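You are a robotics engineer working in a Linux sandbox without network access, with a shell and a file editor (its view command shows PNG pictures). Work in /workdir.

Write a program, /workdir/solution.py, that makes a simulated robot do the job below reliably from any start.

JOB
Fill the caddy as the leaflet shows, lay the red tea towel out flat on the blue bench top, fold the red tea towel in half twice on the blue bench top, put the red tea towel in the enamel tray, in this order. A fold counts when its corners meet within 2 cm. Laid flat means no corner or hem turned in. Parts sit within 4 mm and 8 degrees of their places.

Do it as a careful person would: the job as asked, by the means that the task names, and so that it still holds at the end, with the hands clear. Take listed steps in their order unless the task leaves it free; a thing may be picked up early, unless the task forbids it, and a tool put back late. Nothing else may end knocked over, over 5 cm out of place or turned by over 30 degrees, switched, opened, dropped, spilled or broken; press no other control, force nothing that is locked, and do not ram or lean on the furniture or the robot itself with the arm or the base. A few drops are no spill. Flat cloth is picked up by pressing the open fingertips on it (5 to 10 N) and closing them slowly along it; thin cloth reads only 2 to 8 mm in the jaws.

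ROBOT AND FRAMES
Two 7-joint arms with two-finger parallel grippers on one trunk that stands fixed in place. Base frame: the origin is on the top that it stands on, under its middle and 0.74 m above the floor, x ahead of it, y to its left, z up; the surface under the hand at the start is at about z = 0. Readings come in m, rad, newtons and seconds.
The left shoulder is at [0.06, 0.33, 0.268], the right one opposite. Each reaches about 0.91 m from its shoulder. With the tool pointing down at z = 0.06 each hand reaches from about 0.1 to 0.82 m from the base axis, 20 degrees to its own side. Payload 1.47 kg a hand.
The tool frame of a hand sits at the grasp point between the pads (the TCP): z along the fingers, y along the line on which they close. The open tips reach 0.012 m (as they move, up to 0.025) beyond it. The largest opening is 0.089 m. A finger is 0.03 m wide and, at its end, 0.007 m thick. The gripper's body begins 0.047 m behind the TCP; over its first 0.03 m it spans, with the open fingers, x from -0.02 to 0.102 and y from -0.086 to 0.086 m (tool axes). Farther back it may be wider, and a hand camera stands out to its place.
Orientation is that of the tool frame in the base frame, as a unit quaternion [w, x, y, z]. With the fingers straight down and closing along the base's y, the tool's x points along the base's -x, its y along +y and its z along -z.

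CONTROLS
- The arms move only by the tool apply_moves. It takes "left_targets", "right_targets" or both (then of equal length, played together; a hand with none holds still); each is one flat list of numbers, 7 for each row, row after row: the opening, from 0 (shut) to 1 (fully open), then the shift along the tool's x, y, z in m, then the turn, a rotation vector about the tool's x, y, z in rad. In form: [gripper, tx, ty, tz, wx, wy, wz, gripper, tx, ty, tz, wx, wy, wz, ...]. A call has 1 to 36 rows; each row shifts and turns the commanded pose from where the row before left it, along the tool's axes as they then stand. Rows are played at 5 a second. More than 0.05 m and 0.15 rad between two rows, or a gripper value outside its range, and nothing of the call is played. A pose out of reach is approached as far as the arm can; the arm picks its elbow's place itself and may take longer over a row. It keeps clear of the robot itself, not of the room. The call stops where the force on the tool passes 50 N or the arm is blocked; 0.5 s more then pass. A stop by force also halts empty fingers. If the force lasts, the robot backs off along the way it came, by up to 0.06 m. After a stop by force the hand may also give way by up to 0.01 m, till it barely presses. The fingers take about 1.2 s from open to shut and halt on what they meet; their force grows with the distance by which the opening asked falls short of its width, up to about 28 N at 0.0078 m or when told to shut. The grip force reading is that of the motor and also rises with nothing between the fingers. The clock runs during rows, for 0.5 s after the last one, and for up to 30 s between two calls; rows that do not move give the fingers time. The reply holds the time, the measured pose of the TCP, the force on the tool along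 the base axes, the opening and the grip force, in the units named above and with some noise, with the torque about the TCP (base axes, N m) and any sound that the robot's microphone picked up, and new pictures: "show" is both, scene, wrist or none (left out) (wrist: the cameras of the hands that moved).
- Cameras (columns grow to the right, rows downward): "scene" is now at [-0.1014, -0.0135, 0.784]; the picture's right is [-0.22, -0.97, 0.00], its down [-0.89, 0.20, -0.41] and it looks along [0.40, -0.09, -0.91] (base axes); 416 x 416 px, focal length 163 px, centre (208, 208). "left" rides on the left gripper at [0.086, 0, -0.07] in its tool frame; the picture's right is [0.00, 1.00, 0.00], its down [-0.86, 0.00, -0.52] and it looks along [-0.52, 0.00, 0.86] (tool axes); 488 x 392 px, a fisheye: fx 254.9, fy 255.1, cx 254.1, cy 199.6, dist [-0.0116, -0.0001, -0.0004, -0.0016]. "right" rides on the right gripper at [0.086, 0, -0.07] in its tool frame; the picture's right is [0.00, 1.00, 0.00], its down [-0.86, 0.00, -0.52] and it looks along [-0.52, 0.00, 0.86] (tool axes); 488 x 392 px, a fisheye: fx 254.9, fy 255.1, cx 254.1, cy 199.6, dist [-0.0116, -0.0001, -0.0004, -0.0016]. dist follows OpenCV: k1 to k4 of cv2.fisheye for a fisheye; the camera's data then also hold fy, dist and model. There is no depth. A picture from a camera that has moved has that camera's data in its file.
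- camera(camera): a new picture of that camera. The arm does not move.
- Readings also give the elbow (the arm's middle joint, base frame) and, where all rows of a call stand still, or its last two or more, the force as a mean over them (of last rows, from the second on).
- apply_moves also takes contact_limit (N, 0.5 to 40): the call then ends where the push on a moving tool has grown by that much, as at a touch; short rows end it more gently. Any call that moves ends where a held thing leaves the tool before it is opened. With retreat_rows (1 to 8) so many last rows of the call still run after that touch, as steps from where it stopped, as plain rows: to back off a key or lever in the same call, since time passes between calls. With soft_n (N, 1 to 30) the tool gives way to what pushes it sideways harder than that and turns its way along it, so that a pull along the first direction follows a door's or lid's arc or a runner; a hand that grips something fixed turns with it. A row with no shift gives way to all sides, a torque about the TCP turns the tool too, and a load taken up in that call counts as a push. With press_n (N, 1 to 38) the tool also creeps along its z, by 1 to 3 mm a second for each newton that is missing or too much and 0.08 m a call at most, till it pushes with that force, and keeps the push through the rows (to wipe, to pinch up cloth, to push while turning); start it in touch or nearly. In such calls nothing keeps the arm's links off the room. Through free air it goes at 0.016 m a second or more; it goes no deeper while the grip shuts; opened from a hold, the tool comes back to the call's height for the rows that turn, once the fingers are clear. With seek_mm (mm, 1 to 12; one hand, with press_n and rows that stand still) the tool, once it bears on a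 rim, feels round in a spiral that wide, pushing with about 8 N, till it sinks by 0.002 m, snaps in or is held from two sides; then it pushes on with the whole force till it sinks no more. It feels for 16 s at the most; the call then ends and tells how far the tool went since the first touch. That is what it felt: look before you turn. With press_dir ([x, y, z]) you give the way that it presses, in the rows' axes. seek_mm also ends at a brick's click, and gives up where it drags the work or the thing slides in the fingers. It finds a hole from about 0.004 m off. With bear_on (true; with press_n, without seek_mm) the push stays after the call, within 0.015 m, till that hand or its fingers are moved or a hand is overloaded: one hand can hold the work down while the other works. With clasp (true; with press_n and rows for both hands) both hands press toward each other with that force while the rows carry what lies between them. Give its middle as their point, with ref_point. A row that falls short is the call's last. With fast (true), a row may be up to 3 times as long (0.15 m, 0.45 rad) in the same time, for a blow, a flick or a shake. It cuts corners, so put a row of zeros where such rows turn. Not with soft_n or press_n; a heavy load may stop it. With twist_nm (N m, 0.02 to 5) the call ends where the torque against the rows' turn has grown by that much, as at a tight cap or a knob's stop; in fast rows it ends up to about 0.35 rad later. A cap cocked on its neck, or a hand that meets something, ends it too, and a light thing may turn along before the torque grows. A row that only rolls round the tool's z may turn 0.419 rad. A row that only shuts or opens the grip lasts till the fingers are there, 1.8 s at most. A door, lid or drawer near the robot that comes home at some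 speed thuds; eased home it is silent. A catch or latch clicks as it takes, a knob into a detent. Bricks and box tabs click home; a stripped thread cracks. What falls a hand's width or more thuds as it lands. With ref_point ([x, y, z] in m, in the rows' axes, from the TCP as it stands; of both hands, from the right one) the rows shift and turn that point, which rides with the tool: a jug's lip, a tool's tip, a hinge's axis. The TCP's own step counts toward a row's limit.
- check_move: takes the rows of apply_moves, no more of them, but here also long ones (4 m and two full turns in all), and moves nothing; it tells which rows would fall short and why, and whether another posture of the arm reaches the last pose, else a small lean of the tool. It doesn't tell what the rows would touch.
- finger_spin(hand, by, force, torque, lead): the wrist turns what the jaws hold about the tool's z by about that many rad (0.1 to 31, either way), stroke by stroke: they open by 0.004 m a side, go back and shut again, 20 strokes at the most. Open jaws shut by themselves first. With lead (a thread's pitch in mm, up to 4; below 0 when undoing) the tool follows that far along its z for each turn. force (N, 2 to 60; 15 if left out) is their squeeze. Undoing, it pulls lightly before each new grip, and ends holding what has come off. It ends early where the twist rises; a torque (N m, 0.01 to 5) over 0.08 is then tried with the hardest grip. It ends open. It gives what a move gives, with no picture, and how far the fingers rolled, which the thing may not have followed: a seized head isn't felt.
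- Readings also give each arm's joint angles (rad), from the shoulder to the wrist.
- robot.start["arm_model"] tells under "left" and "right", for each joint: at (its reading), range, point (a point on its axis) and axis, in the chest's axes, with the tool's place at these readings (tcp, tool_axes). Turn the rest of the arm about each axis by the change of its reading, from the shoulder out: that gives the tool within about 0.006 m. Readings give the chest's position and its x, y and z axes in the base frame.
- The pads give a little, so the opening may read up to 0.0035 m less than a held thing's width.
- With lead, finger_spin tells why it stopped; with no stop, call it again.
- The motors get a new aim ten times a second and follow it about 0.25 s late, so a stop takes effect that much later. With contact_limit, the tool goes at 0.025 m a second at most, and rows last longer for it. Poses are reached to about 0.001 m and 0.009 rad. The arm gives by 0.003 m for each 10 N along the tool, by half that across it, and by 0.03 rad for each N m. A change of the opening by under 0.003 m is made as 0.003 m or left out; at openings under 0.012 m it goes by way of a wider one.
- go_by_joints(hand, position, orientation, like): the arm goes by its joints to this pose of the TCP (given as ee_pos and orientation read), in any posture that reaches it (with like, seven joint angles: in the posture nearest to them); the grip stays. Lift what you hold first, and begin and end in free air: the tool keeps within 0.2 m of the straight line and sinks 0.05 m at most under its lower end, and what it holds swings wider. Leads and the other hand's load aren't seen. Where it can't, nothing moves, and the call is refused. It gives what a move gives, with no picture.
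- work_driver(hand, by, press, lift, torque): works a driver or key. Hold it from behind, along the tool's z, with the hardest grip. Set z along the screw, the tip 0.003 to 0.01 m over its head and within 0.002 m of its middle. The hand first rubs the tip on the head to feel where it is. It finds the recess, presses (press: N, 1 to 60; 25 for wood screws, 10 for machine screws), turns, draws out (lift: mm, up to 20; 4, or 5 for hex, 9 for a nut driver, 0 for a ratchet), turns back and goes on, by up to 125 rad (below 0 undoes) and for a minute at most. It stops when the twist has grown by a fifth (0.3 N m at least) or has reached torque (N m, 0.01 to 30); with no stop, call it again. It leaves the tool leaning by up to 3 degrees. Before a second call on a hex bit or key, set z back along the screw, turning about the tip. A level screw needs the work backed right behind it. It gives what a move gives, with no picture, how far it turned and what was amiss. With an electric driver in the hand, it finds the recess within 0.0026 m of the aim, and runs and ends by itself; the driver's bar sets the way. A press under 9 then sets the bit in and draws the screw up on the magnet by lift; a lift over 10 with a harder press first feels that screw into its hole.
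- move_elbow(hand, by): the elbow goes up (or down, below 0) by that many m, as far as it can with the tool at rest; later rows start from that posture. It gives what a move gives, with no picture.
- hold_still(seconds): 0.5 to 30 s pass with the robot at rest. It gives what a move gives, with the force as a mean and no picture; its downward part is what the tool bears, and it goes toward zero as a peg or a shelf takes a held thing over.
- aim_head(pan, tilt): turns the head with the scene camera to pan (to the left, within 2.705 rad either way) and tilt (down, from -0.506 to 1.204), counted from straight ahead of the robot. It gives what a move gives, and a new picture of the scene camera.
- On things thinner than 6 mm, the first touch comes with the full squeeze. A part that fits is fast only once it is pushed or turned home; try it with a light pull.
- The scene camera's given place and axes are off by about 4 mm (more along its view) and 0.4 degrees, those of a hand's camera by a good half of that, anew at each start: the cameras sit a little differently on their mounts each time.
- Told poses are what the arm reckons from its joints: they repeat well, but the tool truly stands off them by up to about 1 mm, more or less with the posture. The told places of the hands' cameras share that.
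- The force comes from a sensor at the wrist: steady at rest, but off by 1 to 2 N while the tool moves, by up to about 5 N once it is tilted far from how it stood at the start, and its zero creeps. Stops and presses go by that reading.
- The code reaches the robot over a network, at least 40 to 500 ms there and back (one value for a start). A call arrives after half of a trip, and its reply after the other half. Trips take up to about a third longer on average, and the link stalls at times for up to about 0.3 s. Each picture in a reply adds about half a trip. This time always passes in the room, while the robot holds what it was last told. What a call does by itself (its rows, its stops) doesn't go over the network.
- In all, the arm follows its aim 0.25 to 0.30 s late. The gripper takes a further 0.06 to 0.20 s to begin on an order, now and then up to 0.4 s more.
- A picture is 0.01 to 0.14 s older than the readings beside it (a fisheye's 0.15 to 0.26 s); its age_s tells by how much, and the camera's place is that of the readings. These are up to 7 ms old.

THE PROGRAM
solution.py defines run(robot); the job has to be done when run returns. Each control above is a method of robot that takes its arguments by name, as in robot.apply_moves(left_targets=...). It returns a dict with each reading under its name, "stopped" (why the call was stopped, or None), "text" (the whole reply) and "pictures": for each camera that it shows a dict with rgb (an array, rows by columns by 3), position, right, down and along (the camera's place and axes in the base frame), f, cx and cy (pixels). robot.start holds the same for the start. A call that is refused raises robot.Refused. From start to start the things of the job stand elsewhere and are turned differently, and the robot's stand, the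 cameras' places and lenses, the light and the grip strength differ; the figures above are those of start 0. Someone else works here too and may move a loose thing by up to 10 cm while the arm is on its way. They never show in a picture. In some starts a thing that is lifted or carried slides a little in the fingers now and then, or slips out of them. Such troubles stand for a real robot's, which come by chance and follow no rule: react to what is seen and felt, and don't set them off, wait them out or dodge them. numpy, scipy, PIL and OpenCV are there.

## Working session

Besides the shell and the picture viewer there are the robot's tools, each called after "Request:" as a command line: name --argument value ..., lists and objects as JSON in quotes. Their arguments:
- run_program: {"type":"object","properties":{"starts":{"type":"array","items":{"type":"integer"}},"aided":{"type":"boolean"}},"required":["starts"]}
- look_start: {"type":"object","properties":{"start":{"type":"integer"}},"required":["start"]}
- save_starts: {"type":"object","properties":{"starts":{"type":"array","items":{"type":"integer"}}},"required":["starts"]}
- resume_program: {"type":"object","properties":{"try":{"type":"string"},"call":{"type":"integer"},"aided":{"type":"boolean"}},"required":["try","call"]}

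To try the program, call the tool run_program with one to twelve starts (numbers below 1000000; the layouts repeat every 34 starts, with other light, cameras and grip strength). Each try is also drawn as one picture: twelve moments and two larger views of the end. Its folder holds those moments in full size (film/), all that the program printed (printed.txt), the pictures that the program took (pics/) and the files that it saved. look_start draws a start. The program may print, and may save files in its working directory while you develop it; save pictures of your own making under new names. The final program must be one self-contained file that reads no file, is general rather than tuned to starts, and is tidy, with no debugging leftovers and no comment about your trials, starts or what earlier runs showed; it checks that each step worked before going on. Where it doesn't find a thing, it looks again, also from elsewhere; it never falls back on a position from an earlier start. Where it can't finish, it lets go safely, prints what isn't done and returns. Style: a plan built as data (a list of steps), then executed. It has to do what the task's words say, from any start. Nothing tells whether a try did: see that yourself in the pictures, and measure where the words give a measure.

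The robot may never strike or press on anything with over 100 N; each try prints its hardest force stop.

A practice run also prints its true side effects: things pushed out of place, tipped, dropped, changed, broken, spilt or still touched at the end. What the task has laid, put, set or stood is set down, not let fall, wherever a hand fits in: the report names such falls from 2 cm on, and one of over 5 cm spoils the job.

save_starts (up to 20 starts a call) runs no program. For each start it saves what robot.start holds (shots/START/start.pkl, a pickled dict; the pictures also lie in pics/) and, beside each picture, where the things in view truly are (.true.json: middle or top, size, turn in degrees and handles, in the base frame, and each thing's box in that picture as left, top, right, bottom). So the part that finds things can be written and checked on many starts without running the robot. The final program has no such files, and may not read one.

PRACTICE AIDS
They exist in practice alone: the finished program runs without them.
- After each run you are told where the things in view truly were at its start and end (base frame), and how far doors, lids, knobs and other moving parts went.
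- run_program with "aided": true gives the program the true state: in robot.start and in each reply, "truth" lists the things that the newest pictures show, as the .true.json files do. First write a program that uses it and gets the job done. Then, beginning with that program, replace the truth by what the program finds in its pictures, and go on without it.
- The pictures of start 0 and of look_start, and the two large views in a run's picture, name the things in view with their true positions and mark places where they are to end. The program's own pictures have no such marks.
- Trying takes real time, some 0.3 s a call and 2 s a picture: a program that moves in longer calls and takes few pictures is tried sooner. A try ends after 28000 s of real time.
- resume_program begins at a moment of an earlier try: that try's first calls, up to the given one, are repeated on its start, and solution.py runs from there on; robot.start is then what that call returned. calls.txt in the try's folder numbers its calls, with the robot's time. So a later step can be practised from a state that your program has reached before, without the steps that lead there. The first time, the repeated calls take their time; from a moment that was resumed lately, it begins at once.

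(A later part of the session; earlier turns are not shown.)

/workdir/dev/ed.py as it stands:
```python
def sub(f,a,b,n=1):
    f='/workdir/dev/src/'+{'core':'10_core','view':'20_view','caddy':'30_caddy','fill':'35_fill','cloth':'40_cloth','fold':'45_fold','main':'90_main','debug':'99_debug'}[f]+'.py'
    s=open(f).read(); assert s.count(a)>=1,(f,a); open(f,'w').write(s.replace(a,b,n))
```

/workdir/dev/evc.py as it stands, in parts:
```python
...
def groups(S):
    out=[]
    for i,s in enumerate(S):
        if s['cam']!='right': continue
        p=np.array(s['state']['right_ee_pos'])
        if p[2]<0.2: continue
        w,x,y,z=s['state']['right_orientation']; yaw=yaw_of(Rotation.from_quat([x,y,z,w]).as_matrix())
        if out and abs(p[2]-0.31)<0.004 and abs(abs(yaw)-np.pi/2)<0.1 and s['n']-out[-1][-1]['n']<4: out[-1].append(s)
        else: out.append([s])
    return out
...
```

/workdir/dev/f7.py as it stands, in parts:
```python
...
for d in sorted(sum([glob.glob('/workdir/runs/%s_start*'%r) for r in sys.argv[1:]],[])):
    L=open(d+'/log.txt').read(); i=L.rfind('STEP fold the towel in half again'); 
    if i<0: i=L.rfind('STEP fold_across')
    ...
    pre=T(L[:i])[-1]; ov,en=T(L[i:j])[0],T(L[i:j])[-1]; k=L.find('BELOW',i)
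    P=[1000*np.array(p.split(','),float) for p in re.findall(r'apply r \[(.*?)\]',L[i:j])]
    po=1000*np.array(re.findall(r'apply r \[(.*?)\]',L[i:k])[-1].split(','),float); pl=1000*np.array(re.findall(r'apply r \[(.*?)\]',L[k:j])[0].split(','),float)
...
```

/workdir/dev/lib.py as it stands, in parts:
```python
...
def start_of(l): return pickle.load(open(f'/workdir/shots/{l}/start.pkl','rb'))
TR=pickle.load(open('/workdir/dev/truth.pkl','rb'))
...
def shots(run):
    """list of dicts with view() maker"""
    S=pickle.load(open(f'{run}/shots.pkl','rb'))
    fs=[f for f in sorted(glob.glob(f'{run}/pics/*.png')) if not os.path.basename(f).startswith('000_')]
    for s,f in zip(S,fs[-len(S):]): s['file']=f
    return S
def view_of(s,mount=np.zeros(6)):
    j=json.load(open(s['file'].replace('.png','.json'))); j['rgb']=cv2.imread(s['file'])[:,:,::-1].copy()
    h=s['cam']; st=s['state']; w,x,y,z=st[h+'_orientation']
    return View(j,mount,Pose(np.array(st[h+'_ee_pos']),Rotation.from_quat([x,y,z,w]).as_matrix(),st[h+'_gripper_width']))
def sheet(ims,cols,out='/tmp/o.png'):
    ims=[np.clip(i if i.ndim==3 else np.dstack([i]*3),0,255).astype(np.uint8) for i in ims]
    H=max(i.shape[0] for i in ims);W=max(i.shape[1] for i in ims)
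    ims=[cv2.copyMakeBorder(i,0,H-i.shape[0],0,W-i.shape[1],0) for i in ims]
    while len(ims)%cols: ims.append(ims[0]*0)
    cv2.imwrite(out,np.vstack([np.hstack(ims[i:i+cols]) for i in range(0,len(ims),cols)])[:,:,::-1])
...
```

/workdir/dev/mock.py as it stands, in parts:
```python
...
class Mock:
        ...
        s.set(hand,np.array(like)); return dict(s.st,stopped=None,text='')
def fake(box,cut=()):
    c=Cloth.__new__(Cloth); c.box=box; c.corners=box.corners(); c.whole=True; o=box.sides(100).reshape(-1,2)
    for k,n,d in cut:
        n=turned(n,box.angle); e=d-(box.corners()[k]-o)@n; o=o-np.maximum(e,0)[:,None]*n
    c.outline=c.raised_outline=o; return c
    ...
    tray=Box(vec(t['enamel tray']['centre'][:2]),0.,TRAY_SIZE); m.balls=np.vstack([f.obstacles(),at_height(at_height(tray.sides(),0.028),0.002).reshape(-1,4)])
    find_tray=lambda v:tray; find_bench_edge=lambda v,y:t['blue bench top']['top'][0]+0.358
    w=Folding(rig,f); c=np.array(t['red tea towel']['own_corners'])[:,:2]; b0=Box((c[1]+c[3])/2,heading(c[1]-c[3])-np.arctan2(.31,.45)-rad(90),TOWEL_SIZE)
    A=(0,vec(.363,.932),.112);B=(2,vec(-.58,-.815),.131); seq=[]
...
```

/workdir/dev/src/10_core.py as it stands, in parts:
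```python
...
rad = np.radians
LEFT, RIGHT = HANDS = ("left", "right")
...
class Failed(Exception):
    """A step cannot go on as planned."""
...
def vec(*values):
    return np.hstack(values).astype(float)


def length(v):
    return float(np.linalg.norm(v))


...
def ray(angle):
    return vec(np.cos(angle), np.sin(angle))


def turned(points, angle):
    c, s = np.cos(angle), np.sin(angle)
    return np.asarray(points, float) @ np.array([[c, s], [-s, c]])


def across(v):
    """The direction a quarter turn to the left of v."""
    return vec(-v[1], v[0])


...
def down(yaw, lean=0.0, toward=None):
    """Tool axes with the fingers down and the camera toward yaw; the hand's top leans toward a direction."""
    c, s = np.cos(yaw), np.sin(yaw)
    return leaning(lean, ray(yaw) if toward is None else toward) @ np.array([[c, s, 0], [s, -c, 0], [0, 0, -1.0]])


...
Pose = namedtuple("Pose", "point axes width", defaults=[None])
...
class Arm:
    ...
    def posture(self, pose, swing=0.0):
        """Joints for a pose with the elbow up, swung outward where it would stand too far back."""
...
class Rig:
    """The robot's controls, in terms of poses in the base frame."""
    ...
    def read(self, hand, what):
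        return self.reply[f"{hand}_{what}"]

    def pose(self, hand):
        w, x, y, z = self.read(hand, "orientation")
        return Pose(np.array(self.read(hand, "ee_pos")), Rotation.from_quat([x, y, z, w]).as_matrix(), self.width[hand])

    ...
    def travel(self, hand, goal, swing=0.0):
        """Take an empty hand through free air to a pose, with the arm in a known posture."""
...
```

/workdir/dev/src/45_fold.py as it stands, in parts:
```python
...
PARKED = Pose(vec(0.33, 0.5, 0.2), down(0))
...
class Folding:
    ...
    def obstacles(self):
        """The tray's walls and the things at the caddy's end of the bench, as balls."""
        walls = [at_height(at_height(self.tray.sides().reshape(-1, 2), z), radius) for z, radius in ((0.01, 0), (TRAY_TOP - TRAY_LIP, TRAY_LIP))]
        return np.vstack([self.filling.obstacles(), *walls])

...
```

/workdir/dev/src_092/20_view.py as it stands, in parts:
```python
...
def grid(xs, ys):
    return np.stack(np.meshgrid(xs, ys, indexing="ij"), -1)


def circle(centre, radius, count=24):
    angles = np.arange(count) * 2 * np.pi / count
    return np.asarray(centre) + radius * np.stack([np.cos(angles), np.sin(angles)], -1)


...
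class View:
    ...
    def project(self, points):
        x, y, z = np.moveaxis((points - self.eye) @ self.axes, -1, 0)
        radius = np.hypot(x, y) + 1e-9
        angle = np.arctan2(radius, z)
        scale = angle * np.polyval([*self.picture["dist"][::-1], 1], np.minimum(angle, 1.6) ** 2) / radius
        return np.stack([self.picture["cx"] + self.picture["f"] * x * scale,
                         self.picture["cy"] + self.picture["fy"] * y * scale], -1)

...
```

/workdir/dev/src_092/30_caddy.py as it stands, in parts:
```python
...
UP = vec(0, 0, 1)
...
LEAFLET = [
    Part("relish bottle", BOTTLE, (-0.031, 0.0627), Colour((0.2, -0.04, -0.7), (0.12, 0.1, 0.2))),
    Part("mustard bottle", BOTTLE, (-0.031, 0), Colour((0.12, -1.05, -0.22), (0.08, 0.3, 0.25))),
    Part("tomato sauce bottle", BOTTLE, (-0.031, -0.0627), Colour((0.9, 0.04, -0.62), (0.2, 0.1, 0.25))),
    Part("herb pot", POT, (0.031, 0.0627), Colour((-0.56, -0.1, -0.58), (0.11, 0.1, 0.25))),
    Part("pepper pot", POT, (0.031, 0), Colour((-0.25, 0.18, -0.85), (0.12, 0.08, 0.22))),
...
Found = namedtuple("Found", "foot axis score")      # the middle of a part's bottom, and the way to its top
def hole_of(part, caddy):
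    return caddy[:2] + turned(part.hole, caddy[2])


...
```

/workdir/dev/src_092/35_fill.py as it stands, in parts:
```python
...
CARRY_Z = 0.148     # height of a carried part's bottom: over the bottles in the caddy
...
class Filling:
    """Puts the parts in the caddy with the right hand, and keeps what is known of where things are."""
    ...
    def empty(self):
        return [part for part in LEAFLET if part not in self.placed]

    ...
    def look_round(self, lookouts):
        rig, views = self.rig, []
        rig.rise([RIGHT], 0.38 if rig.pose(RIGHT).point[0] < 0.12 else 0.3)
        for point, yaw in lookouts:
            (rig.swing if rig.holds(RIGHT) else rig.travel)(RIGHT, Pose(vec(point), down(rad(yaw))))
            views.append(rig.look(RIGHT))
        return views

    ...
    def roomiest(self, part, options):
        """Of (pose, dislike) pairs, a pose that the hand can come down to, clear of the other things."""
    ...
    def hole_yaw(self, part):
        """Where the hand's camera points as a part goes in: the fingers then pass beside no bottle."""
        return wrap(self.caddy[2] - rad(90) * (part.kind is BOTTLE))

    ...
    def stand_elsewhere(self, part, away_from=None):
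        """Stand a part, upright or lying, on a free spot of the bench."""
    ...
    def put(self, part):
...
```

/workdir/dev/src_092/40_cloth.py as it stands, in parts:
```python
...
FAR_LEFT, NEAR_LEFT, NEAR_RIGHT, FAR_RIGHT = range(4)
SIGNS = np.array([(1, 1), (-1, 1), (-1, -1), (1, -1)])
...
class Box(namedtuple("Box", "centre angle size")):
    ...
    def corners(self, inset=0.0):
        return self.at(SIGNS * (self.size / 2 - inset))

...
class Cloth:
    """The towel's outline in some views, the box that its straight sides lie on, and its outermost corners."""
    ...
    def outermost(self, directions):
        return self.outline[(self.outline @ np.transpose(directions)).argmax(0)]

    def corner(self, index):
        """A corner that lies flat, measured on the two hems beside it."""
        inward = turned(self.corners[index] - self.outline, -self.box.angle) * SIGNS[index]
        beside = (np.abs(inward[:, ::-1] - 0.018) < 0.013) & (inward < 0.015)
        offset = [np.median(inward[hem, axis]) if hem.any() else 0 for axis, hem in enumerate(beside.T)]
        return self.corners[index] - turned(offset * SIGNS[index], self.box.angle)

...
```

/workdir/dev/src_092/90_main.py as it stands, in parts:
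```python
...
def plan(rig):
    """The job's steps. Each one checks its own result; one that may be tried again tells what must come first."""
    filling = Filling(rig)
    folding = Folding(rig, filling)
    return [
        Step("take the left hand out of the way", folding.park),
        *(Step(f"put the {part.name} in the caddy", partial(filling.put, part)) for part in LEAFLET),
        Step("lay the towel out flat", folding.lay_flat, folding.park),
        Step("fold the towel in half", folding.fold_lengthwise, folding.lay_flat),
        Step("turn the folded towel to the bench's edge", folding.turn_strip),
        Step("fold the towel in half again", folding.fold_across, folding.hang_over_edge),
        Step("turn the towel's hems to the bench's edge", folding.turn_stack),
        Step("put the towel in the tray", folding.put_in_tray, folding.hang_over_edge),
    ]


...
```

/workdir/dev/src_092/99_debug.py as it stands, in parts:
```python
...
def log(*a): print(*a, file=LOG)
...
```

```bash
cd /workdir/dev; python3 - <<'EOF'
from ed import sub
sub('fill','''    def grasp_standing(self, part):
        point = self.loose[part].foot + part.kind.grip_z * UP
        return self.roomiest(part, [(Pose(point, down(yaw, lean), 2 * part.kind.radius + 0.02),
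                                     0.001 * abs(yaw - self.hole_yaw(part)) + 0.015 * lean)
                                    for lean in rad([0, 10, 18, 25]) for yaw in rad(np.arange(-150, 121, 15))])
''','''    def reaches_hole(self, part, lean):
        over = Pose(vec(hole_of(part, self.caddy), CARRY_Z + part.kind.grip_z + 0.01), down(self.hole_yaw(part), lean))
        return self.rig.arms[RIGHT].posture(over) is not None

    def grasp_standing(self, part, leans=LEANS):
        point = self.loose[part].foot + part.kind.grip_z * UP
        return self.roomiest(part, [(Pose(point, down(yaw, lean), 2 * part.kind.radius + 0.02),
                                     0.001 * abs(yaw - self.hole_yaw(part)) + 0.015 * lean)
                                    for lean in leans for yaw in rad(np.arange(-150, 121, 15))])
''')
sub('fill','''LOOKOUTS = [[''','''LEANS = rad([0, 10, 18, 25])    # how far a hand may lean as it takes a standing part
LOOKOUTS = [[''')
sub('fill','''        """Move the part that stands nearest to this one out of the way."""''','''        """Move the part that stands nearest to this one out of the way; if none is near, move this one."""''')
sub('fill','''        if min(rooms.values(), default=1) > 0.05:
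            raise Failed(f"there is no room for the hand at the {part.name}")
        self.stand_elsewhere(min(rooms, key=rooms.get), away_from=here[:2])
''','''        rooms[part] = 0.05
        self.stand_elsewhere(min(rooms, key=rooms.get), away_from=here[:2])
''')
sub('fill','''            grasp = self.grasp_standing(part)
        except NoRoom:''','''            grasp = self.grasp_standing(part, [lean for lean in LEANS if not lean or self.reaches_hole(part, lean)])
        except NoRoom:''')
EOF
cd ..; cat > dev/t3.py <<'EOF'
exec(open('/workdir/dev/lib.py').read())
class R: pass
for l in range(34):
    r=R(); r.start=start_of(l); rig=Rig(r); f=Filling(rig); k=TR[l]['sauce caddy']
    f.caddy=vec(k['centre'][:2],rad(k['yaw']-90))
    print(l,f.caddy.round(2),[''.join(str(int(f.reaches_hole(p,x))) for x in LEANS) for p in LEAFLET], [round(length(hole_of(p,f.caddy)-rig.arms[RIGHT].base),2) for p in LEAFLET])
EOF
python3 dev/t3.py
```

```text
0 [ 0.5  -0.67  0.17] ['1111', '1111', '1111', '1111', '1111', '1110'] [0.49, 0.54, 0.59, 0.53, 0.58, 0.62]
1 [ 0.52 -0.58  0.07] ['1111', '1111', '1111', '1111', '1111', '1111'] [0.46, 0.49, 0.53, 0.52, 0.54, 0.58]
2 [ 0.48 -0.63  0.16] ['1111', '1111', '1111', '1111', '1111', '1111'] [0.45, 0.5, 0.55, 0.5, 0.54, 0.59]
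3 [ 0.51 -0.65 -0.07] ['1111', '1111', '1111', '1111', '1111', '1110'] [0.49, 0.52, 0.56, 0.55, 0.58, 0.61]
4 [ 0.49 -0.68 -0.12] ['1111', '1111', '1111', '1111', '1111', '1110'] [0.49, 0.53, 0.56, 0.55, 0.58, 0.61]
5 [ 0.49 -0.7  -0.31] ['1111', '1111', '1111', '1111', '1110', '1100'] [0.52, 0.54, 0.57, 0.58, 0.6, 0.62]
6 [ 0.49 -0.56  0.05] ['1111', '1111', '1111', '1111', '1111', '1111'] [0.43, 0.46, 0.5, 0.49, 0.51, 0.55]
7 [ 0.44 -0.64  0.07] ['1111', '1111', '1111', '1111', '1111', '1111'] [0.43, 0.47, 0.52, 0.48, 0.52, 0.56]
8 [ 0.5  -0.6  -0.17] ['1111', '1111', '1111', '1111', '1111', '1111'] [0.46, 0.48, 0.51, 0.52, 0.54, 0.56]
9 [ 0.52 -0.71  0.  ] ['1111', '1111', '1110', '1111', '1110', '1100'] [0.53, 0.57, 0.61, 0.58, 0.62, 0.66]
10 [ 0.51 -0.66 -0.07] ['1111', '1111', '1111', '1111', '1111', '1110'] [0.5, 0.53, 0.57, 0.55, 0.58, 0.61]
11 [ 0.51 -0.64  0.05] ['1111', '1111', '1111', '1111', '1111', '1110'] [0.48, 0.52, 0.56, 0.54, 0.57, 0.61]
12 [ 0.52 -0.65 -0.05] ['1111', '1111', '1111', '1111', '1111', '1110'] [0.5, 0.53, 0.57, 0.56, 0.58, 0.62]
13 [ 0.47 -0.65 -0.3 ] ['1111', '1111', '1111', '1111', '1111', '1111'] [0.47, 0.49, 0.52, 0.53, 0.55, 0.57]
14 [ 0.49 -0.78  0.05] ['1111', '1110', '1000', '1111', '1100', '1000'] [0.55, 0.6, 0.65, 0.6, 0.64, 0.69]
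15 [ 0.5  -0.67  0.03] ['1111', '1111', '1111', '1111', '1111', '1110'] [0.49, 0.53, 0.57, 0.54, 0.58, 0.62]
16 [ 0.51 -0.58 -0.03] ['1111', '1111', '1111', '1111', '1111', '1111'] [0.47, 0.49, 0.52, 0.52, 0.55, 0.58]
17 [ 0.49 -0.7   0.02] ['1111', '1111', '1111', '1111', '1111', '1100'] [0.5, 0.55, 0.59, 0.55, 0.59, 0.63]
18 [ 0.49 -0.75 -3.12] ['1111', '1111', '1111', '1111', '1111', '1111'] [0.67, 0.62, 0.58, 0.63, 0.58, 0.54]
19 [ 0.5  -0.7  -3.21] ['1111', '1111', '1111', '1111', '1111', '1111'] [0.64, 0.6, 0.56, 0.59, 0.55, 0.51]
20 [ 0.51 -0.7  -0.09] ['1111', '1111', '1111', '1111', '1110', '1100'] [0.52, 0.56, 0.6, 0.58, 0.61, 0.64]
21 [ 0.47 -0.78 -3.19] ['1111', '1111', '1111', '1111', '1111', '1111'] [0.67, 0.63, 0.59, 0.63, 0.58, 0.54]
22 [ 0.49 -0.68  0.1 ] ['1111', '1111', '1111', '1111', '1111', '1110'] [0.49, 0.53, 0.58, 0.53, 0.57, 0.62]
23 [ 0.45 -0.6   0.05] ['1111', '1111', '1111', '1111', '1111', '1111'] [0.41, 0.45, 0.49, 0.47, 0.5, 0.54]
24 [ 0.51 -0.7   0.17] ['1111', '1111', '1110', '1111', '1111', '1100'] [0.51, 0.56, 0.61, 0.56, 0.6, 0.65]
25 [ 0.47 -0.63  0.05] ['1111', '1111', '1111', '1111', '1111', '1111'] [0.45, 0.49, 0.53, 0.5, 0.54, 0.58]
26 [ 0.51 -0.73  0.26] ['1111', '1110', '1100', '1111', '1110', '1000'] [0.53, 0.59, 0.64, 0.57, 0.62, 0.67]
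27 [ 0.5  -0.64 -0.02] ['1111', '1111', '1111', '1111', '1111', '1111'] [0.48, 0.51, 0.55, 0.53, 0.56, 0.6]
28 [ 0.49 -0.64  0.09] ['1111', '1111', '1111', '1111', '1111', '1111'] [0.47, 0.51, 0.55, 0.52, 0.55, 0.59]
29 [ 0.47 -0.77  0.12] ['1111', '1111', '1100', '1111', '1110', '1000'] [0.53, 0.58, 0.63, 0.57, 0.62, 0.67]
30 [ 0.51 -0.64  0.07] ['1111', '1111', '1111', '1111', '1111', '1110'] [0.48, 0.52, 0.56, 0.54, 0.57, 0.61]
31 [ 0.5  -0.56 -3.12] ['1111', '1111', '1111', '1111', '1111', '1111'] [0.56, 0.53, 0.5, 0.51, 0.47, 0.45]
32 [ 0.5  -0.64  0.  ] ['1111', '1111', '1111', '1111', '1111', '1110'] [0.48, 0.51, 0.55, 0.53, 0.56, 0.6]
33 [ 0.45 -0.58 -3.  ] ['1111', '1111', '1111', '1111', '1111', '1111'] [0.53, 0.49, 0.45, 0.49, 0.44, 0.4]
```

```bash
cd /workdir; cat > dev/mockfill.py <<'EOF'
# offline: the filling's moves on true places, with parts moved at random
src=open('/workdir/dev/mock.py').read(); exec(src[:src.index('def fake(')])
from multiprocessing import Pool
Rig.look=lambda s,h:None
def one(arg):
    l,seed=arg; rng=np.random.default_rng(seed*100+l); t=TR[l]; m=Mock(l); rig=Rig(m); f=Filling(rig); k=t['sauce caddy']; lf=t['leaflet']
    caddy=vec(k['centre'][:2],rad(k['yaw']-90)); a=rad(lf['yaw']-90); sheet=vec(lf['centre'][:2]+0.0965*ray(a),a)
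    at={p:np.array(t[p.name]['centre'][:2]) for p in LEAFLET}; f.caddy,f.sheet=caddy,sheet; lying={}
    edge=t['blue bench top']['top'][0]+0.358
    def known(): return {p:(Found(vec(at[p],0),UP,1) if p not in lying else Found(vec(at[p]-lying[p]*p.kind.height/2,p.kind.radius),vec(lying[p],0),1)) for p in f.empty()}
    for p in ([LEAFLET[i] for i in rng.choice(6,2,replace=False)] if seed else []):
        lie=seed>=100 and not lying
        for _ in range(200):
            f.loose=known(); q=at[p]+rng.uniform(0.03,0.1)*ray(rng.uniform(0,7)); b=f.obstacles(but=p); b=b[b[:,2]<0.1]; r=p.kind.height/2 if lie else p.kind.radius
            if (np.linalg.norm(b[:,:2]-q,axis=1)-b[:,3]).min()>r+0.015 and 0.125<length(q-(0.06,-0.33))<0.68 and q[0]<edge-0.03 and -0.92<q[1]<-0.38 and turned(q-sheet[:2],-a)[0]>0.04:
                at[p]=q
                if lie: lying[p]=ray(rng.uniform(0,7))
                break
    notes=[]
    def survey(): f.look_round(LOOKOUTS[0]); f.loose=known()
    f.survey=survey; f.look_closer=lambda p:np.zeros(3); f.stands_in_hole=lambda p:True
    class P:
        def __init__(s,v,layer,area,z,step): s.places=grid(np.arange(*area[0],step),np.arange(*area[1],step)); s.value=np.float32((s.places[...,0]<edge)&(s.places[...,1]<-0.46))
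    globals().update(fit_caddy=lambda v,e,c:c,Plan=P,log=lambda *a:notes.append(str(a[1])[:46]) if a[0]=='TROUBLE' else None)
    take=f.take; st={}
    def take2(p,g): m.held=2*p.kind.radius-0.001; take(p,g); st['g']=g; st['foot']=f.loose[p].foot
    f.take=take2; sd=f.set_down
    def sd2(p,pose): sd(p,pose); at[p]=(pose.point+pose.axes@st['g'].axes.T@(st['foot']-st['g'].point))[:2]; lying.pop(p,None); notes.append('moved '+p.name[:4])
    f.set_down=sd2
    am=m.apply_moves
    def am2(**kw):
        r=am(**kw)
        if r['right_gripper_width']<0.003: r['right_gripper_width']=m.st['right_gripper_width']=getattr(m,'held',0.002)
        return r
    m.apply_moves=am2
    try:
        rig.travel(LEFT,PARKED)
        for p in LEAFLET: f.put(p)
        res='ok'
    except Failed as e: res='FAIL %s %s %s %s'%(e,p.name,at[p].round(3),'lying' if p in lying else '')
    return l,seed,res,notes[:4],m.margin
seeds=list(map(int,sys.argv[1:]))
with Pool(8) as pool:
    R=pool.map(one,[(l,s) for s in seeds for l in range(34)])
for r in R:
    if r[2]!='ok' or r[4] or any(not n.startswith('moved') for n in r[3]): print(*r)
print(len(R),'runs; failed',sum(r[2]!='ok' for r in R),'; with moves',sum(bool(r[3]) for r in R))
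EOF
nproc; time OMP_NUM_THREADS=1 python3 dev/mockfill.py 0 1 2 3 2>&1 | cut -c1-330 | tail -30
```

```text
2
136 runs; failed 0 ; with moves 0
real	3m17.342s
user	5m14.550s
sys	1m8.693s
```

```bash
cd /workdir; (OMP_NUM_THREADS=1 python3 dev/mockfill.py 100 101 102 > /tmp/mockfill.txt 2>&1 &) ; python3 dev/f7.py 092 094 | cut -c1-200; cat > dev/f9.py <<'EOF'
# top-minus-low after fold 2 and in the tray (fold-2 frame), and seen sizes
import sys,re,glob,ast,numpy as np
from scipy.spatial.distance import pdist
R=[]
for d in sorted(sum([glob.glob('/workdir/runs/%s_start*'%r) for r in sys.argv[1:]],[])):
    L=open(d+'/log.txt').read()
    T=lambda tag:[np.array(ast.literal_eval(m)) for m in re.findall(r'TOWEL %s  (\[\[.*?\]\])'%tag,L)]
    S=lambda tag:[1000*np.array(m.split(),float) for m in re.findall(r'TOWEL %s  .*\n  SEEN \S+ \[.*?\] \S+ \[(.*?)\]'%tag,L)]
    a,b,c=T('fold the towel in half'),T('fold the towel in half again'),T('put the towel in the tray')
    if not c: continue
    a,b,c=a[-1],b[-1],c[-1]; e=lambda x:(x[2:].mean(0)-x[:2].mean(0))[:2]
    r=np.hstack([(a[0]-a[1])[:2],(a[3]-a[2])[:2],e(b),(b[2]-b[3])[:2],(b[0]-b[1])[:2],-e(c),-(c[2]-c[3])[:2],-(c[0]-c[1])[:2],pdist(b).max(),pdist(c).max(),S('fold the towel in half')[-1],S('fold the towel in half again')[-1],S('put the towel in the tray')[-1]]); R.append(r)
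    F=lambda r:'f1 %3.0f %3.0f,%3.0f %3.0f | f2 e %3.0f %3.0f top %3.0f %3.0f low %3.0f %3.0f | end e %3.0f %3.0f top %3.0f %3.0f low %3.0f %3.0f | gap %3.0f %3.0f | %3.0f %3.0f, %3.0f %3.0f, %3.0f %3.0f'%tuple(r)
    print('%8s'%d.split('/')[-1].replace('_start',':'),F(r))
print('    mean',F(np.mean(R,0))); print('     std',F(np.std(R,0)))
EOF
python3 dev/f9.py 092 091
```

```text
092:306 over  22  18 droop  -6   1 len 456 tcp-near 439 | held -14 -45  -4 , -19 -44  -6 | un  21  21 land-low  24 lowmove   0 | e   3   0 ['0.0029', '0.0029', '0.0029', '0.0029']
092:307 over  21  21 droop  -7  -3 len 456 tcp-near 440 | held   9 -48   2 , -12 -50  -1 | un  18  20 land-low  18 lowmove   0 | e  -1   2 ['0.0024', '0.0024', '0.0024', '0.0024']
092:310 over  19  21 droop  -4   0 len 458 tcp-near 440 | held -14 -53  -5 , -16 -51  -2 | un  19  22 land-low  22 lowmove   0 | e   1  -4 ['0.0023', '0.0023', '0.0023', '0.0023']
092:313 over  21  22 droop  -8  -5 len 454 tcp-near 437 | held  -8 -59  -5 , -10 -57   3 | un  23  34 land-low  18 lowmove -12 | e   2  -6 ['0.0027', '0.0027', '0.0027', '0.0027']
092:314 over  20  19 droop  -6  -1 len 456 tcp-near 442 | held   8 -43   0 , -10 -47  -2 | un  19  20 land-low  23 lowmove   0 | e   3   0 ['0.0026', '0.0026', '0.0023', '0.0023']
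092:316 over  18  17 droop  -3   1 len 456 tcp-near 441 | held -14 -47  -3 , -16 -47  -2 | un  20  23 land-low  21 lowmove   0 | e   0  -1 ['0.0029', '0.0026', '0.0026', '0.0026']
092:318 over  16  20 droop  -3  -2 len 456 tcp-near 440 | held -13 -53  -6 , -16 -51  -1 | un  21  29 land-low  20 lowmove -10 | e   6   6 ['0.0023', '0.0023', '0.0023', '0.0029']
092:320 over  19  21 droop  -3  -2 len 456 tcp-near 441 | held -12 -57  -8 , -12 -55  -4 | un  18  23 land-low  23 lowmove   0 | e   3 -11 ['0.0029', '0.0029', '0.0029', '0.0029']
092:322 over  18  17 droop  -5   0 len 454 tcp-near 440 | held -14 -53  -6 , -14 -50  -5 | un  18  21 land-low  21 lowmove   0 | e   2  -4 ['0.0028', '0.0028', '0.0028', '0.0028']
092:324 over  17  20 droop  -3  -2 len 456 tcp-near 441 | held   9 -46   0 ,  -4 -49   3 | un  21  29 land-low  22 lowmove  -9 | e   6   6 ['0.0028', '0.0028', '0.0028', '0.0028']
092:329 over  21  20 droop  -6  -3 len 456 tcp-near 438 | held -10 -51  -4 , -13 -52  -2 | un  16  20 land-low  22 lowmove   0 | e   4  -4 ['0.0024', '0.0024', '0.0024', '0.0024']
092:333 over  15  16 droop  -2   0 len 458 tcp-near 444 | held -12 -50  -4 , -17 -48  -3 | un  21  25 land-low  22 lowmove  -1 | e   0  -1 ['0.0029', '0.0029', '0.0029', '0.0029']
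094:1026 over  17  19 droop  -4  -3 len 455 tcp-near 444 | held -17 -47 -11 , -22 -46  -6 | un  18  23 land-low  22 lowmove  -4 | e   6   2 ['0.0027', '0.0027', '0.0027', '0.0027']
 092:306 f1   7   2, -3   4 | f2 e   3   0 top   0   1 low  -2   7 | end e   4  -1 top  -2   0 low  -3   8 | gap   7   9 | 165 471, 242 175, 241 186
 092:307 f1   0   1, -4   0 | f2 e  -1   2 top   2   1 low   0   0 | end e   4  -0 top   1   2 low   0   0 | gap   5   6 | 163 480, 238 175, 242 171
 092:310 f1   2   0,  2  -1 | f2 e   1  -4 top   3  -3 low  -1   2 | end e  -1  -5 top   3  -4 low  -1   2 | gap   8   9 | 161 471, 236 171, 240 173
 092:313 f1   0  -2, -1   1 | f2 e   2  -6 top  11  -1 low   1   0 | end e   3  -6 top   6   0 low   4  -2 | gap  11  12 | 167 479, 246 169, 251 172
 092:314 f1   7   4, -7   3 | f2 e   3   0 top   1   3 low  -5   8 | end e   7  -2 top   0   3 low  -6   6 | gap   9  12 | 164 480, 232 173, 241 172
 092:316 f1  -1   1, -1   2 | f2 e  -0  -1 top   3  -1 low  -2  -1 | end e   2  -3 top   1  -2 low  -1   0 | gap   5   6 | 162 476, 242 174, 244 173
 092:318 f1   2   1,  0  -3 | f2 e   6   6 top   8  -4 low  -2   2 | end e   7   5 top   5  -1 low  -3   1 | gap  12  12 | 160 472, 232 173, 237 169
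 092:320 f1  -4  -4,  2  -2 | f2 e   3 -11 top   5  -4 low   3  -4 | end e   6 -12 top   5  -4 low   2  -4 | gap  17  19 | 160 470, 245 175, 248 176
 092:322 f1   2   2,  3   2 | f2 e   2  -4 top   3  -4 low  -2   3 | end e   4  -6 top   2  -4 low  -2   2 | gap   9  11 | 162 472, 244 171, 241 178
 092:324 f1  -4   0, -4  -3 | f2 e   6   6 top   8   1 low   0  -4 | end e   8   4 top   8   1 low   1  -5 | gap  13  13 | 160 468, 238 167, 239 169
 092:329 f1   2   3, -3   1 | f2 e   4  -4 top   4   0 low  -2   2 | end e   6  -6 top   1   0 low  -2   1 | gap   9  10 | 164 481, 236 172, 239 175
 092:333 f1  -1   0,  1  -1 | f2 e   0  -1 top   4  -3 low   0  -3 | end e   4  -4 top   3  -3 low   0  -4 | gap   7   9 | 167 477, 233 175, 242 175
    mean f1   1   1, -1   0 | f2 e   2  -1 top   4  -1 low  -1   1 | end e   4  -3 top   3  -1 low  -1   0 | gap   9  11 | 163 475, 239 172, 242 174
     std f1   3   2,  3   2 | f2 e   2   4 top   3   2 low   2   4 | end e   2   4 top   3   2 low   2   4 | gap   3   3 |   2   4,   5   2,   4   4
```

```bash
cd /workdir; cat > dev/e2.py <<'EOF'
exec(open('/workdir/dev/lib.py').read())
import re
R=[]
for d in sorted(sum([glob.glob('/workdir/runs/%s_start*'%r) for r in sys.argv[1:]],[])):
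    S=shots(d); a=[s for s in S if s['tag'].startswith('turn the folded')]; b=[s for s in S if s['tag'].endswith('half again')]
    if not a or len(b)!=2: continue
    a,b=a[-1],b[0]; T=lambda s:np.array(s['truth']['red tea towel']['own_corners'])
    c=Cloth([view_of(a,a['mount'])]); t=T(a); far=t[2:,:2].mean(0); near=t[:2,:2].mean(0)
    x,y=turned(c.outline-c.box.centre,-c.box.angle).T; L=c.box.size[0]/2
    side=lambda lo,hi:c.box.at((L,np.median(y[(x>L-hi)&(x<L-lo)&(y<0)])))[1]-far[1]
    v=view_of(b,b['mount']); k=Cloth([v]); tb=T(b); nb=tb[:2,:2].mean(0); ahead=ray(c.box.angle); left=across(ahead)
    k.box=k.box._replace(angle=c.box.angle); k.corners=k.outermost(turned(SIGNS,c.box.angle))
    held=tb[2:,1].mean()-b['state']['right_ee_pos'][1]
    L_=open(d+'/log.txt').read(); i=L_.rfind('STEP fold the towel in half again'); g=L_.find('GRIP',i); ps=np.array(re.findall(r'apply r \[(.*?)\]',L_[i:g])[-1].split(','),float)
    r=1000*vec(c.corners[FAR_RIGHT][1]-far[1],c.corner(FAR_RIGHT)[1]-far[1],side(0.02,0.05),side(0.03,0.08),far[1]-ps[1],held,k.corners[NEAR_RIGHT]-nb,k.corner(NEAR_RIGHT)-nb,np.degrees(c.box.angle)/1000); R.append(r)
    print('%8s'%d.split('/')[-1].replace('_start',':'),r.round(0))
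print(np.mean(R,0).round(1)); print(np.std(R,0).round(1))
EOF
python3 dev/e2.py 092 094 091 090 089
```

```text
 089:207 [  2.   1.  -1.  -0. -54. -51.  -3.   3.  -5.   1.  -0.]
 089:211 [ -0.  -1.  -1.  -1. -52. -48.  -1.   3.  -3.   1.   0.]
 089:212 [  0.  -0.  -3.  -2. -52. -50.   4.   3.  -1.  -1.  -1.]
 089:221 [  3.   3.  -1.  -1. -55. -53.  -3.   8.  -4.  -1.   0.]
 089:232 [ -1.  -0.  -1.  -2. -51. -47.   6.  -1.  -1.  -1.  -1.]
 089:243 [ -0.  -1.  -3.  -3. -51. -45.  -3.   4.  -6.  -1.  -0.]
  089:49 [  3.   3.   2.   0. -55. -52.   0.   2.  -4.  -0.   0.]
  089:57 [  1.   1.  -1.  -0. -52. -50.   2.   6.  -2.   4.   0.]
  089:64 [  3.   2.   2.   1. -55. -49.   1.   3.  -3.   1.  -1.]
  089:67 [  2.  -1.  -2.  -4. -53. -52.   5.  -3.  -4.  -3.   0.]
  089:69 [  1.  -0.  -2.  -1. -53. -50.   0.   3.  -4.   2.  -0.]
 090:206 [  2.   0.   0.  -6. -53. -48.   4.   3.   0.   2.  -0.]
 090:232 [ -3.  -1.  -2.  -5. -49. -47.   2.   4.   0.   3.  -1.]
 090:306 [  3.   1.   1.  -1. -55. -51.   9.  -8.   0. -10.  -0.]
 090:309 [  7.   6.   6.  -0. -59. -55.  -3.   8.  -2.  -1.   0.]
 090:310 [  5.   5.   4.   3. -57. -52.   4. -18.   5. -20.   0.]
 090:312 [  2.   1.   1.  -5. -53. -49.  -0.   3.  -1.  -1.  -0.]
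 090:316 [  3.   3.   3.  -1. -54. -50.  -2. -11.  -1. -11.   0.]
 090:318 [  1.   1.  -1.   0. -53. -50.  -5. -11.  -1. -11.   0.]
 090:320 [  8.   3.   3.   2. -60. -55.   8. -11.   5. -15.   0.]
 090:322 [  2.   2.   2.   1. -54. -50.  -2.   7.  -4.   3.  -0.]
 090:324 [  3.   1.   0.  -1. -54. -51.   1.  -6.  -1.  -9.  -1.]
  090:67 [  6.   6.   6.  -4. -58. -55.   4.   2.  -0.   1.   0.]Traceback (most recent call last):
  File "/workdir/dev/e2.py", line 5, in <module>
    S=shots(d); a=[s for s in S if s['tag'].startswith('turn the folded')]; b=[s for s in S if s['tag'].endswith('half again')]
  File "<string>", line 10, in shots
FileNotFoundError: [Errno 2] No such file or directory: '/workdir/runs/091_start306/shots.pkl'
```

```bash
cd /workdir; python3 dev/e2.py 092 094; cat /tmp/mockfill.txt | cut -c1-330
```

```text
 092:306 [ -1.  -1.  -2.  -4. -51. -45.   4.   2.  -1.   1.   0.]
 092:307 [  1.   1.  -1.  -0. -53. -49.   0.   4.  -3.   2.   0.]
 092:310 [  6.   4.   4.   2. -57. -52.   2.   3.  -1.   0.   0.]
 092:313 [  7.   4.  -1.  -2. -59. -58.  -1.   0.  -5.  -4.   0.]
 092:314 [ -4.  -4.  -5.  -4. -48. -45.   5.   1.  -2.   4.   0.]
 092:316 [  2.   0.   0.  -1. -53. -47.   1.   2.  -1.   0.  -0.]
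 092:318 [  4.   4.   4.   1. -55. -52.   1.   2.  -2.  -1.   0.]
 092:320 [  7.   6.   6.   3. -59. -56.   3.  -1.  -0.  -2.  -0.]
 092:322 [  3.   3.   3.  -1. -54. -51.   2.   2.  -2.   1.   0.]
 092:324 [ -1.  -2.  -3.  -3. -50. -48.   2.  -1.  -1.  -2.  -0.]
 092:329 [  4.   3.  -0.  -3. -55. -52.   3.   1.  -1.   1.   0.]
 092:333 [  3.   2.   2.  -3. -54. -49.   2.   2.  -0.  -1.  -1.]
094:1026 [  2.   2.   1.  -1. -54. -46.   4.   3.   1.   1.   0.]
[  2.2   1.4   0.4  -1.4 -54.1 -50.    2.    1.4  -1.6  -0.1  -0.2]
[3.1 2.6 2.9 1.9 3.1 3.8 1.5 1.4 1.4 1.8 0.4]
```

```bash
cd /workdir; cat > dev/t4.py <<'EOF'
exec(open('/workdir/dev/lib.py').read())
ims=[]
for n in (320,313,314,324):
    S=shots('/workdir/runs/092_start%d'%n); b=[s for s in S if s['tag'].endswith('half again')][0]
    v=view_of(b,b['mount']); im=v.picture['rgb'].copy(); t=np.array(b['truth']['red tea towel']['own_corners'])
    for p in v.project(t): cv2.circle(im,tuple(int(x) for x in p),3,(0,255,0),1)
    ims.append(im)
sheet(ims,2)
EOF
python3 dev/t4.py
```

```text
(no output)
```

View /tmp/o.png

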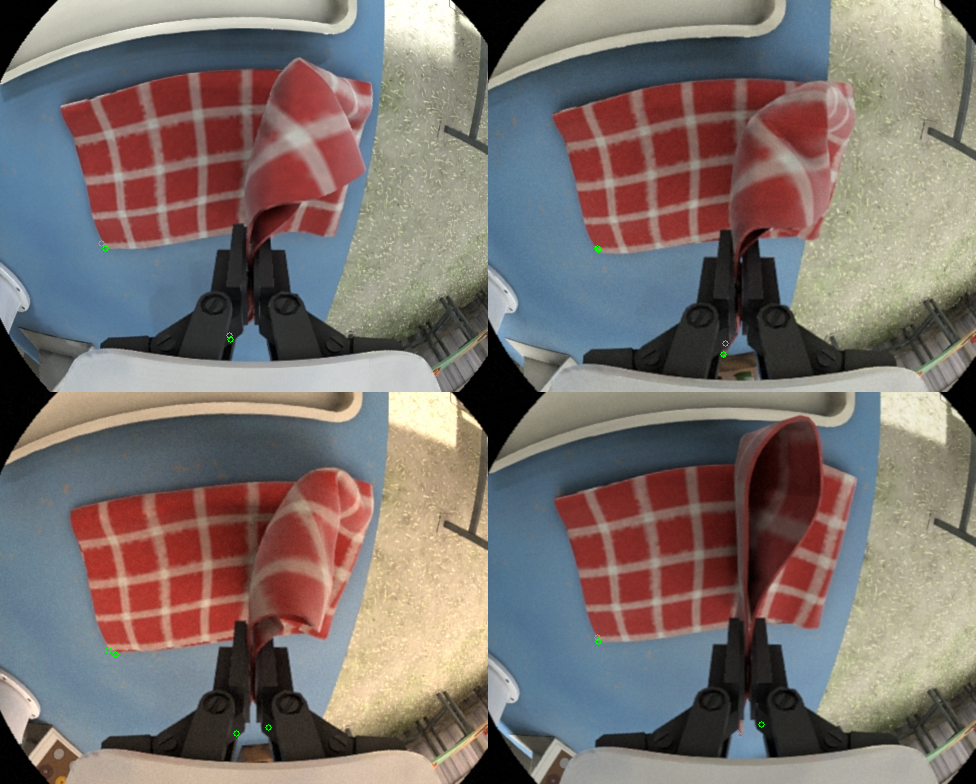

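```bash
cd /workdir; sed -i 's/side(0.02,0.05),side(0.03,0.08),far/c.box.corners()[FAR_RIGHT][1]-far[1],side(0.03,0.08),side(0.03,0.15),side(0.05,0.1),far/; s/^    print(.%8s.*$/    pass/' dev/e2.py; python3 dev/e2.py 092 094 089 090; python3 dev/e2.py 092 094; cat /tmp/mockfill.txt | cut -c1-330
cat > dev/ends.py <<'EOF'
# the last hand picture of each start of a run
import sys,glob,cv2,numpy as np
ims=[]
for d in sorted(glob.glob('/workdir/runs/%s_start*'%sys.argv[1])):
    f=sorted(glob.glob(d+'/pics/*right.png'))[int(sys.argv[2]) if len(sys.argv)>2 else -1]; im=cv2.imread(f)[50:290,84:424].copy()
    cv2.putText(im,d.split('start')[-1],(4,16),0,0.55,(0,255,0),2); ims.append(im)
while len(ims)%4: ims.append(ims[0]*0)
cv2.imwrite('/tmp/o.png',np.vstack([np.hstack(ims[i:i+4]) for i in range(0,len(ims),4)]))
EOF
python3 dev/ends.py 093
```

```text
[  2.1   1.4  -9.6  -1.5  -4.4  -3.5 -54.  -50.2   1.3   0.1  -1.6  -2.   -0.3]
[2.7 2.2 3.1 2.1 3.1 3.3 2.7 3.1 3.1 5.7 2.3 5.4 0.4]
[  2.2   1.4  -9.3  -1.4  -4.6  -3.4 -54.1 -50.    2.    1.4  -1.6  -0.1  -0.2]
[3.1 2.6 2.4 1.9 2.4 3.  3.1 3.8 1.5 1.4 1.4 1.8 0.4]
1 100 FAIL there is no room for the hand at the pepper pot pepper pot [ 0.27  -0.447] lying ['there is no room for the hand at the pepper po', 'there is no room for the hand at the pepper po', 'there is no room for the hand at the pepper po', 'there is no room for the hand at the pepper po'] {}
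3 100 FAIL there is no room for the hand at the pepper pot pepper pot [ 0.355 -0.648] lying ['there is no room for the hand at the pepper po', 'there is no room for the hand at the pepper po', 'there is no room for the hand at the pepper po', 'there is no room for the hand at the pepper po'] {}
4 100 ok ['moved salt'] {'': ('right', 3, -0.02)}
5 100 FAIL an elbow has no room for a move salt pot [ 0.348 -0.56 ] lying ['an elbow has no room for a move'] {}
9 100 FAIL there is no room for the hand at the salt pot salt pot [ 0.397 -0.56 ] lying ['there is no room for the hand at the salt pot', 'there is no room for the hand at the salt pot', 'there is no room for the hand at the salt pot', 'there is no room for the hand at the salt pot'] {}
11 100 ok ['moved herb'] {'': ('right', 6, -0.02)}
18 100 ok ['moved herb'] {'': ('right', 6, -0.08)}
19 100 ok ['moved pepp'] {'': ('right', 6, -0.04)}
31 100 FAIL there is no room for the hand at the salt pot salt pot [ 0.203 -0.683] lying ['there is no room for the hand at the salt pot', 'there is no room for the hand at the salt pot', 'there is no room for the hand at the salt pot', 'there is no room for the hand at the salt pot'] {}
0 101 FAIL there is no room for the hand at the tomato sauce bottle tomato sauce bottle [ 0.283 -0.412] lying ['there is no room for the hand at the tomato sa', 'there is no room for the hand at the tomato sa', 'there is no room for the hand at the tomato sa', 'there is no room for the hand at the tomato sa'] {}
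10 101 ok ['moved pepp', 'moved must'] {'': ('right', 6, -0.01)}
13 101 ok ['moved toma'] {'': ('right', 6, -0.06)}
22 101 ok ['moved salt'] {'': ('right', 6, -0.11)}
29 101 ok ['moved pepp'] {'': ('right', 6, -0.03)}
30 101 ok ['moved pepp'] {'': ('right', 6, -0.06)}
31 101 FAIL an elbow has no room for a move mustard bottle [ 0.35  -0.647] lying ['moved herb', 'an elbow has no room for a move', 'moved herb', 'an elbow has no room for a move'] {}
32 101 FAIL an elbow has no room for a move tomato sauce bottle [ 0.228 -0.575] lying ['an elbow has no room for a move', 'an elbow has no room for a move', 'an elbow has no room for a move', 'an elbow has no room for a move'] {}
0 102 FAIL a pose is out of the right arm's reach herb pot [ 0.238 -0.672] lying ["a pose is out of the right arm's reach", "a pose is out of the right arm's reach", "a pose is out of the right arm's reach", "a pose is out of the right arm's reach"] {}
4 102 FAIL there is no room for the hand at the tomato sauce bottle tomato sauce bottle [ 0.217 -0.422] lying ['there is no room for the hand at the tomato sa', 'there is no room for the hand at the tomato sa', 'there is no room for the hand at the tomato sa', 'there is no room for the hand at the tomato sa'] {}
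5 102 FAIL an elbow has no room for a move salt pot [ 0.324 -0.427] lying ['an elbow has no room for a move'] {}
8 102 FAIL there is no room for the hand at the mustard bottle mustard bottle [ 0.496 -0.843] lying ['there is no room for the hand at the mustard b', 'there is no room for the hand at the mustard b', 'there is no room for the hand at the mustard b', 'there is no room for the hand at the mustard b'] {}
12 102 FAIL a pose is out of the right arm's reach relish bottle [ 0.309 -0.856] lying ["a pose is out of the right arm's reach", "a pose is out of the right arm's reach", "a pose is out of the right arm's reach", "a pose is out of the right arm's reach"] {}
17 102 ok ['moved must'] {'': ('right', 6, -0.06)}
24 102 FAIL there is no room for the hand at the tomato sauce bottle tomato sauce bottle [ 0.258 -0.586] lying ['moved pepp', 'there is no room for the hand at the tomato sa', 'there is no room for the hand at the tomato sa', 'there is no room for the hand at the tomato sa'] {}
25 102 FAIL there is no room for the hand at the herb pot herb pot [ 0.219 -0.533] lying ['there is no room for the hand at the herb pot', 'there is no room for the hand at the herb pot', 'there is no room for the hand at the herb pot', 'there is no room for the hand at the herb pot'] {}
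26 102 FAIL an elbow has no room for a move relish bottle [ 0.346 -0.709] lying ['moved must', 'an elbow has no room for a move', 'moved must', 'an elbow has no room for a move'] {}
27 102 ok ['moved herb'] {'': ('right', 6, -0.03)}
32 102 FAIL there is no room for the hand at the pepper pot pepper pot [ 0.27  -0.404] lying ['there is no room for the hand at the pepper po', 'there is no room for the hand at the pepper po', 'there is no room for the hand at the pepper po', 'there is no room for the hand at the pepper po'] {}
102 runs; failed 17 ; with moves 95
```

View /tmp/o.png

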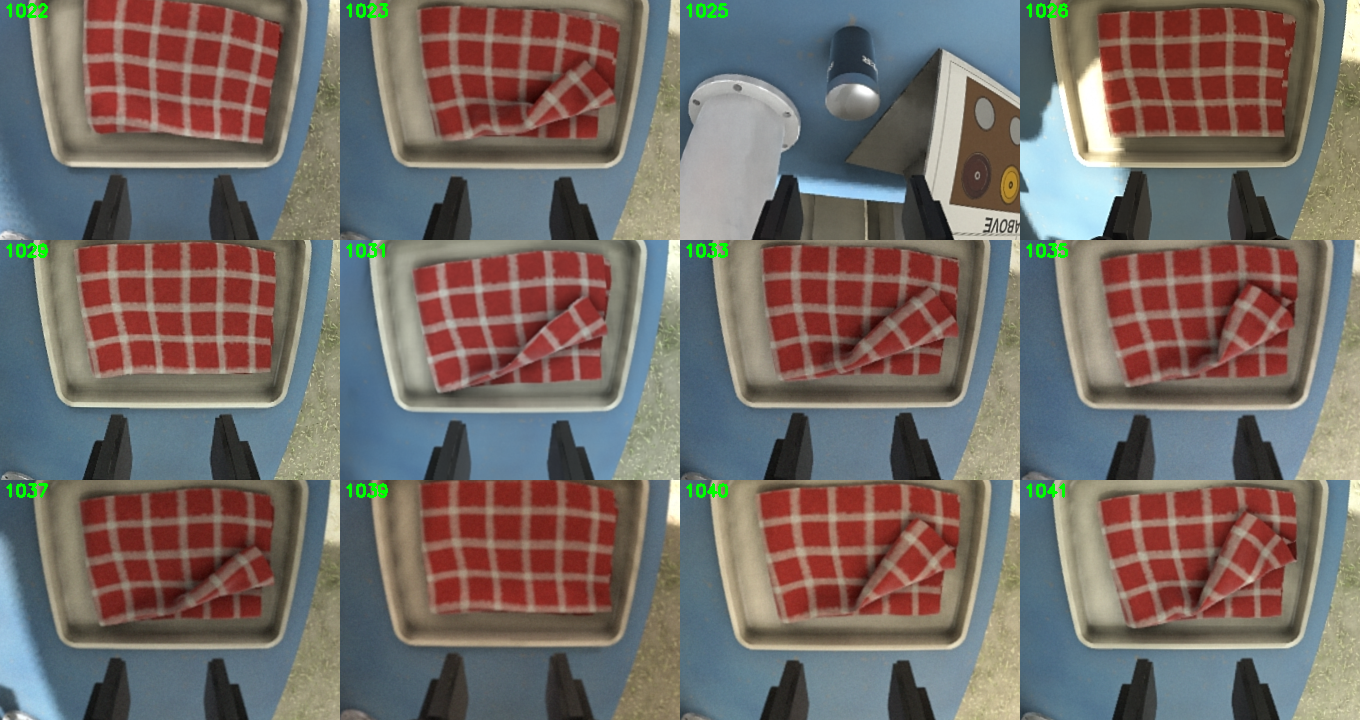

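```bash
cd /workdir; cat > dev/tagpics.py <<'EOF'
# one picture per start: the last (or nth) one whose tag ends so
exec(open('/workdir/dev/lib.py').read())
ims=[]
for d in sorted(sum([glob.glob('/workdir/runs/%s_start*'%r) for r in sys.argv[1].split(',')],[])):
    S=[s for s in shots(d) if s['tag'].endswith(sys.argv[2])]
    if not S: continue
    im=cv2.imread(S[int(sys.argv[3]) if len(sys.argv)>3 else -1]['file'])[20:280,84:424,::-1].copy()
    cv2.putText(im,d.split('/')[-1].replace('_start',':'),(4,16),0,0.55,(0,255,0),2); ims.append(im)
sheet(ims,4)
EOF
python3 dev/tagpics.py 092 'half again'
```

```text
(no output)
```

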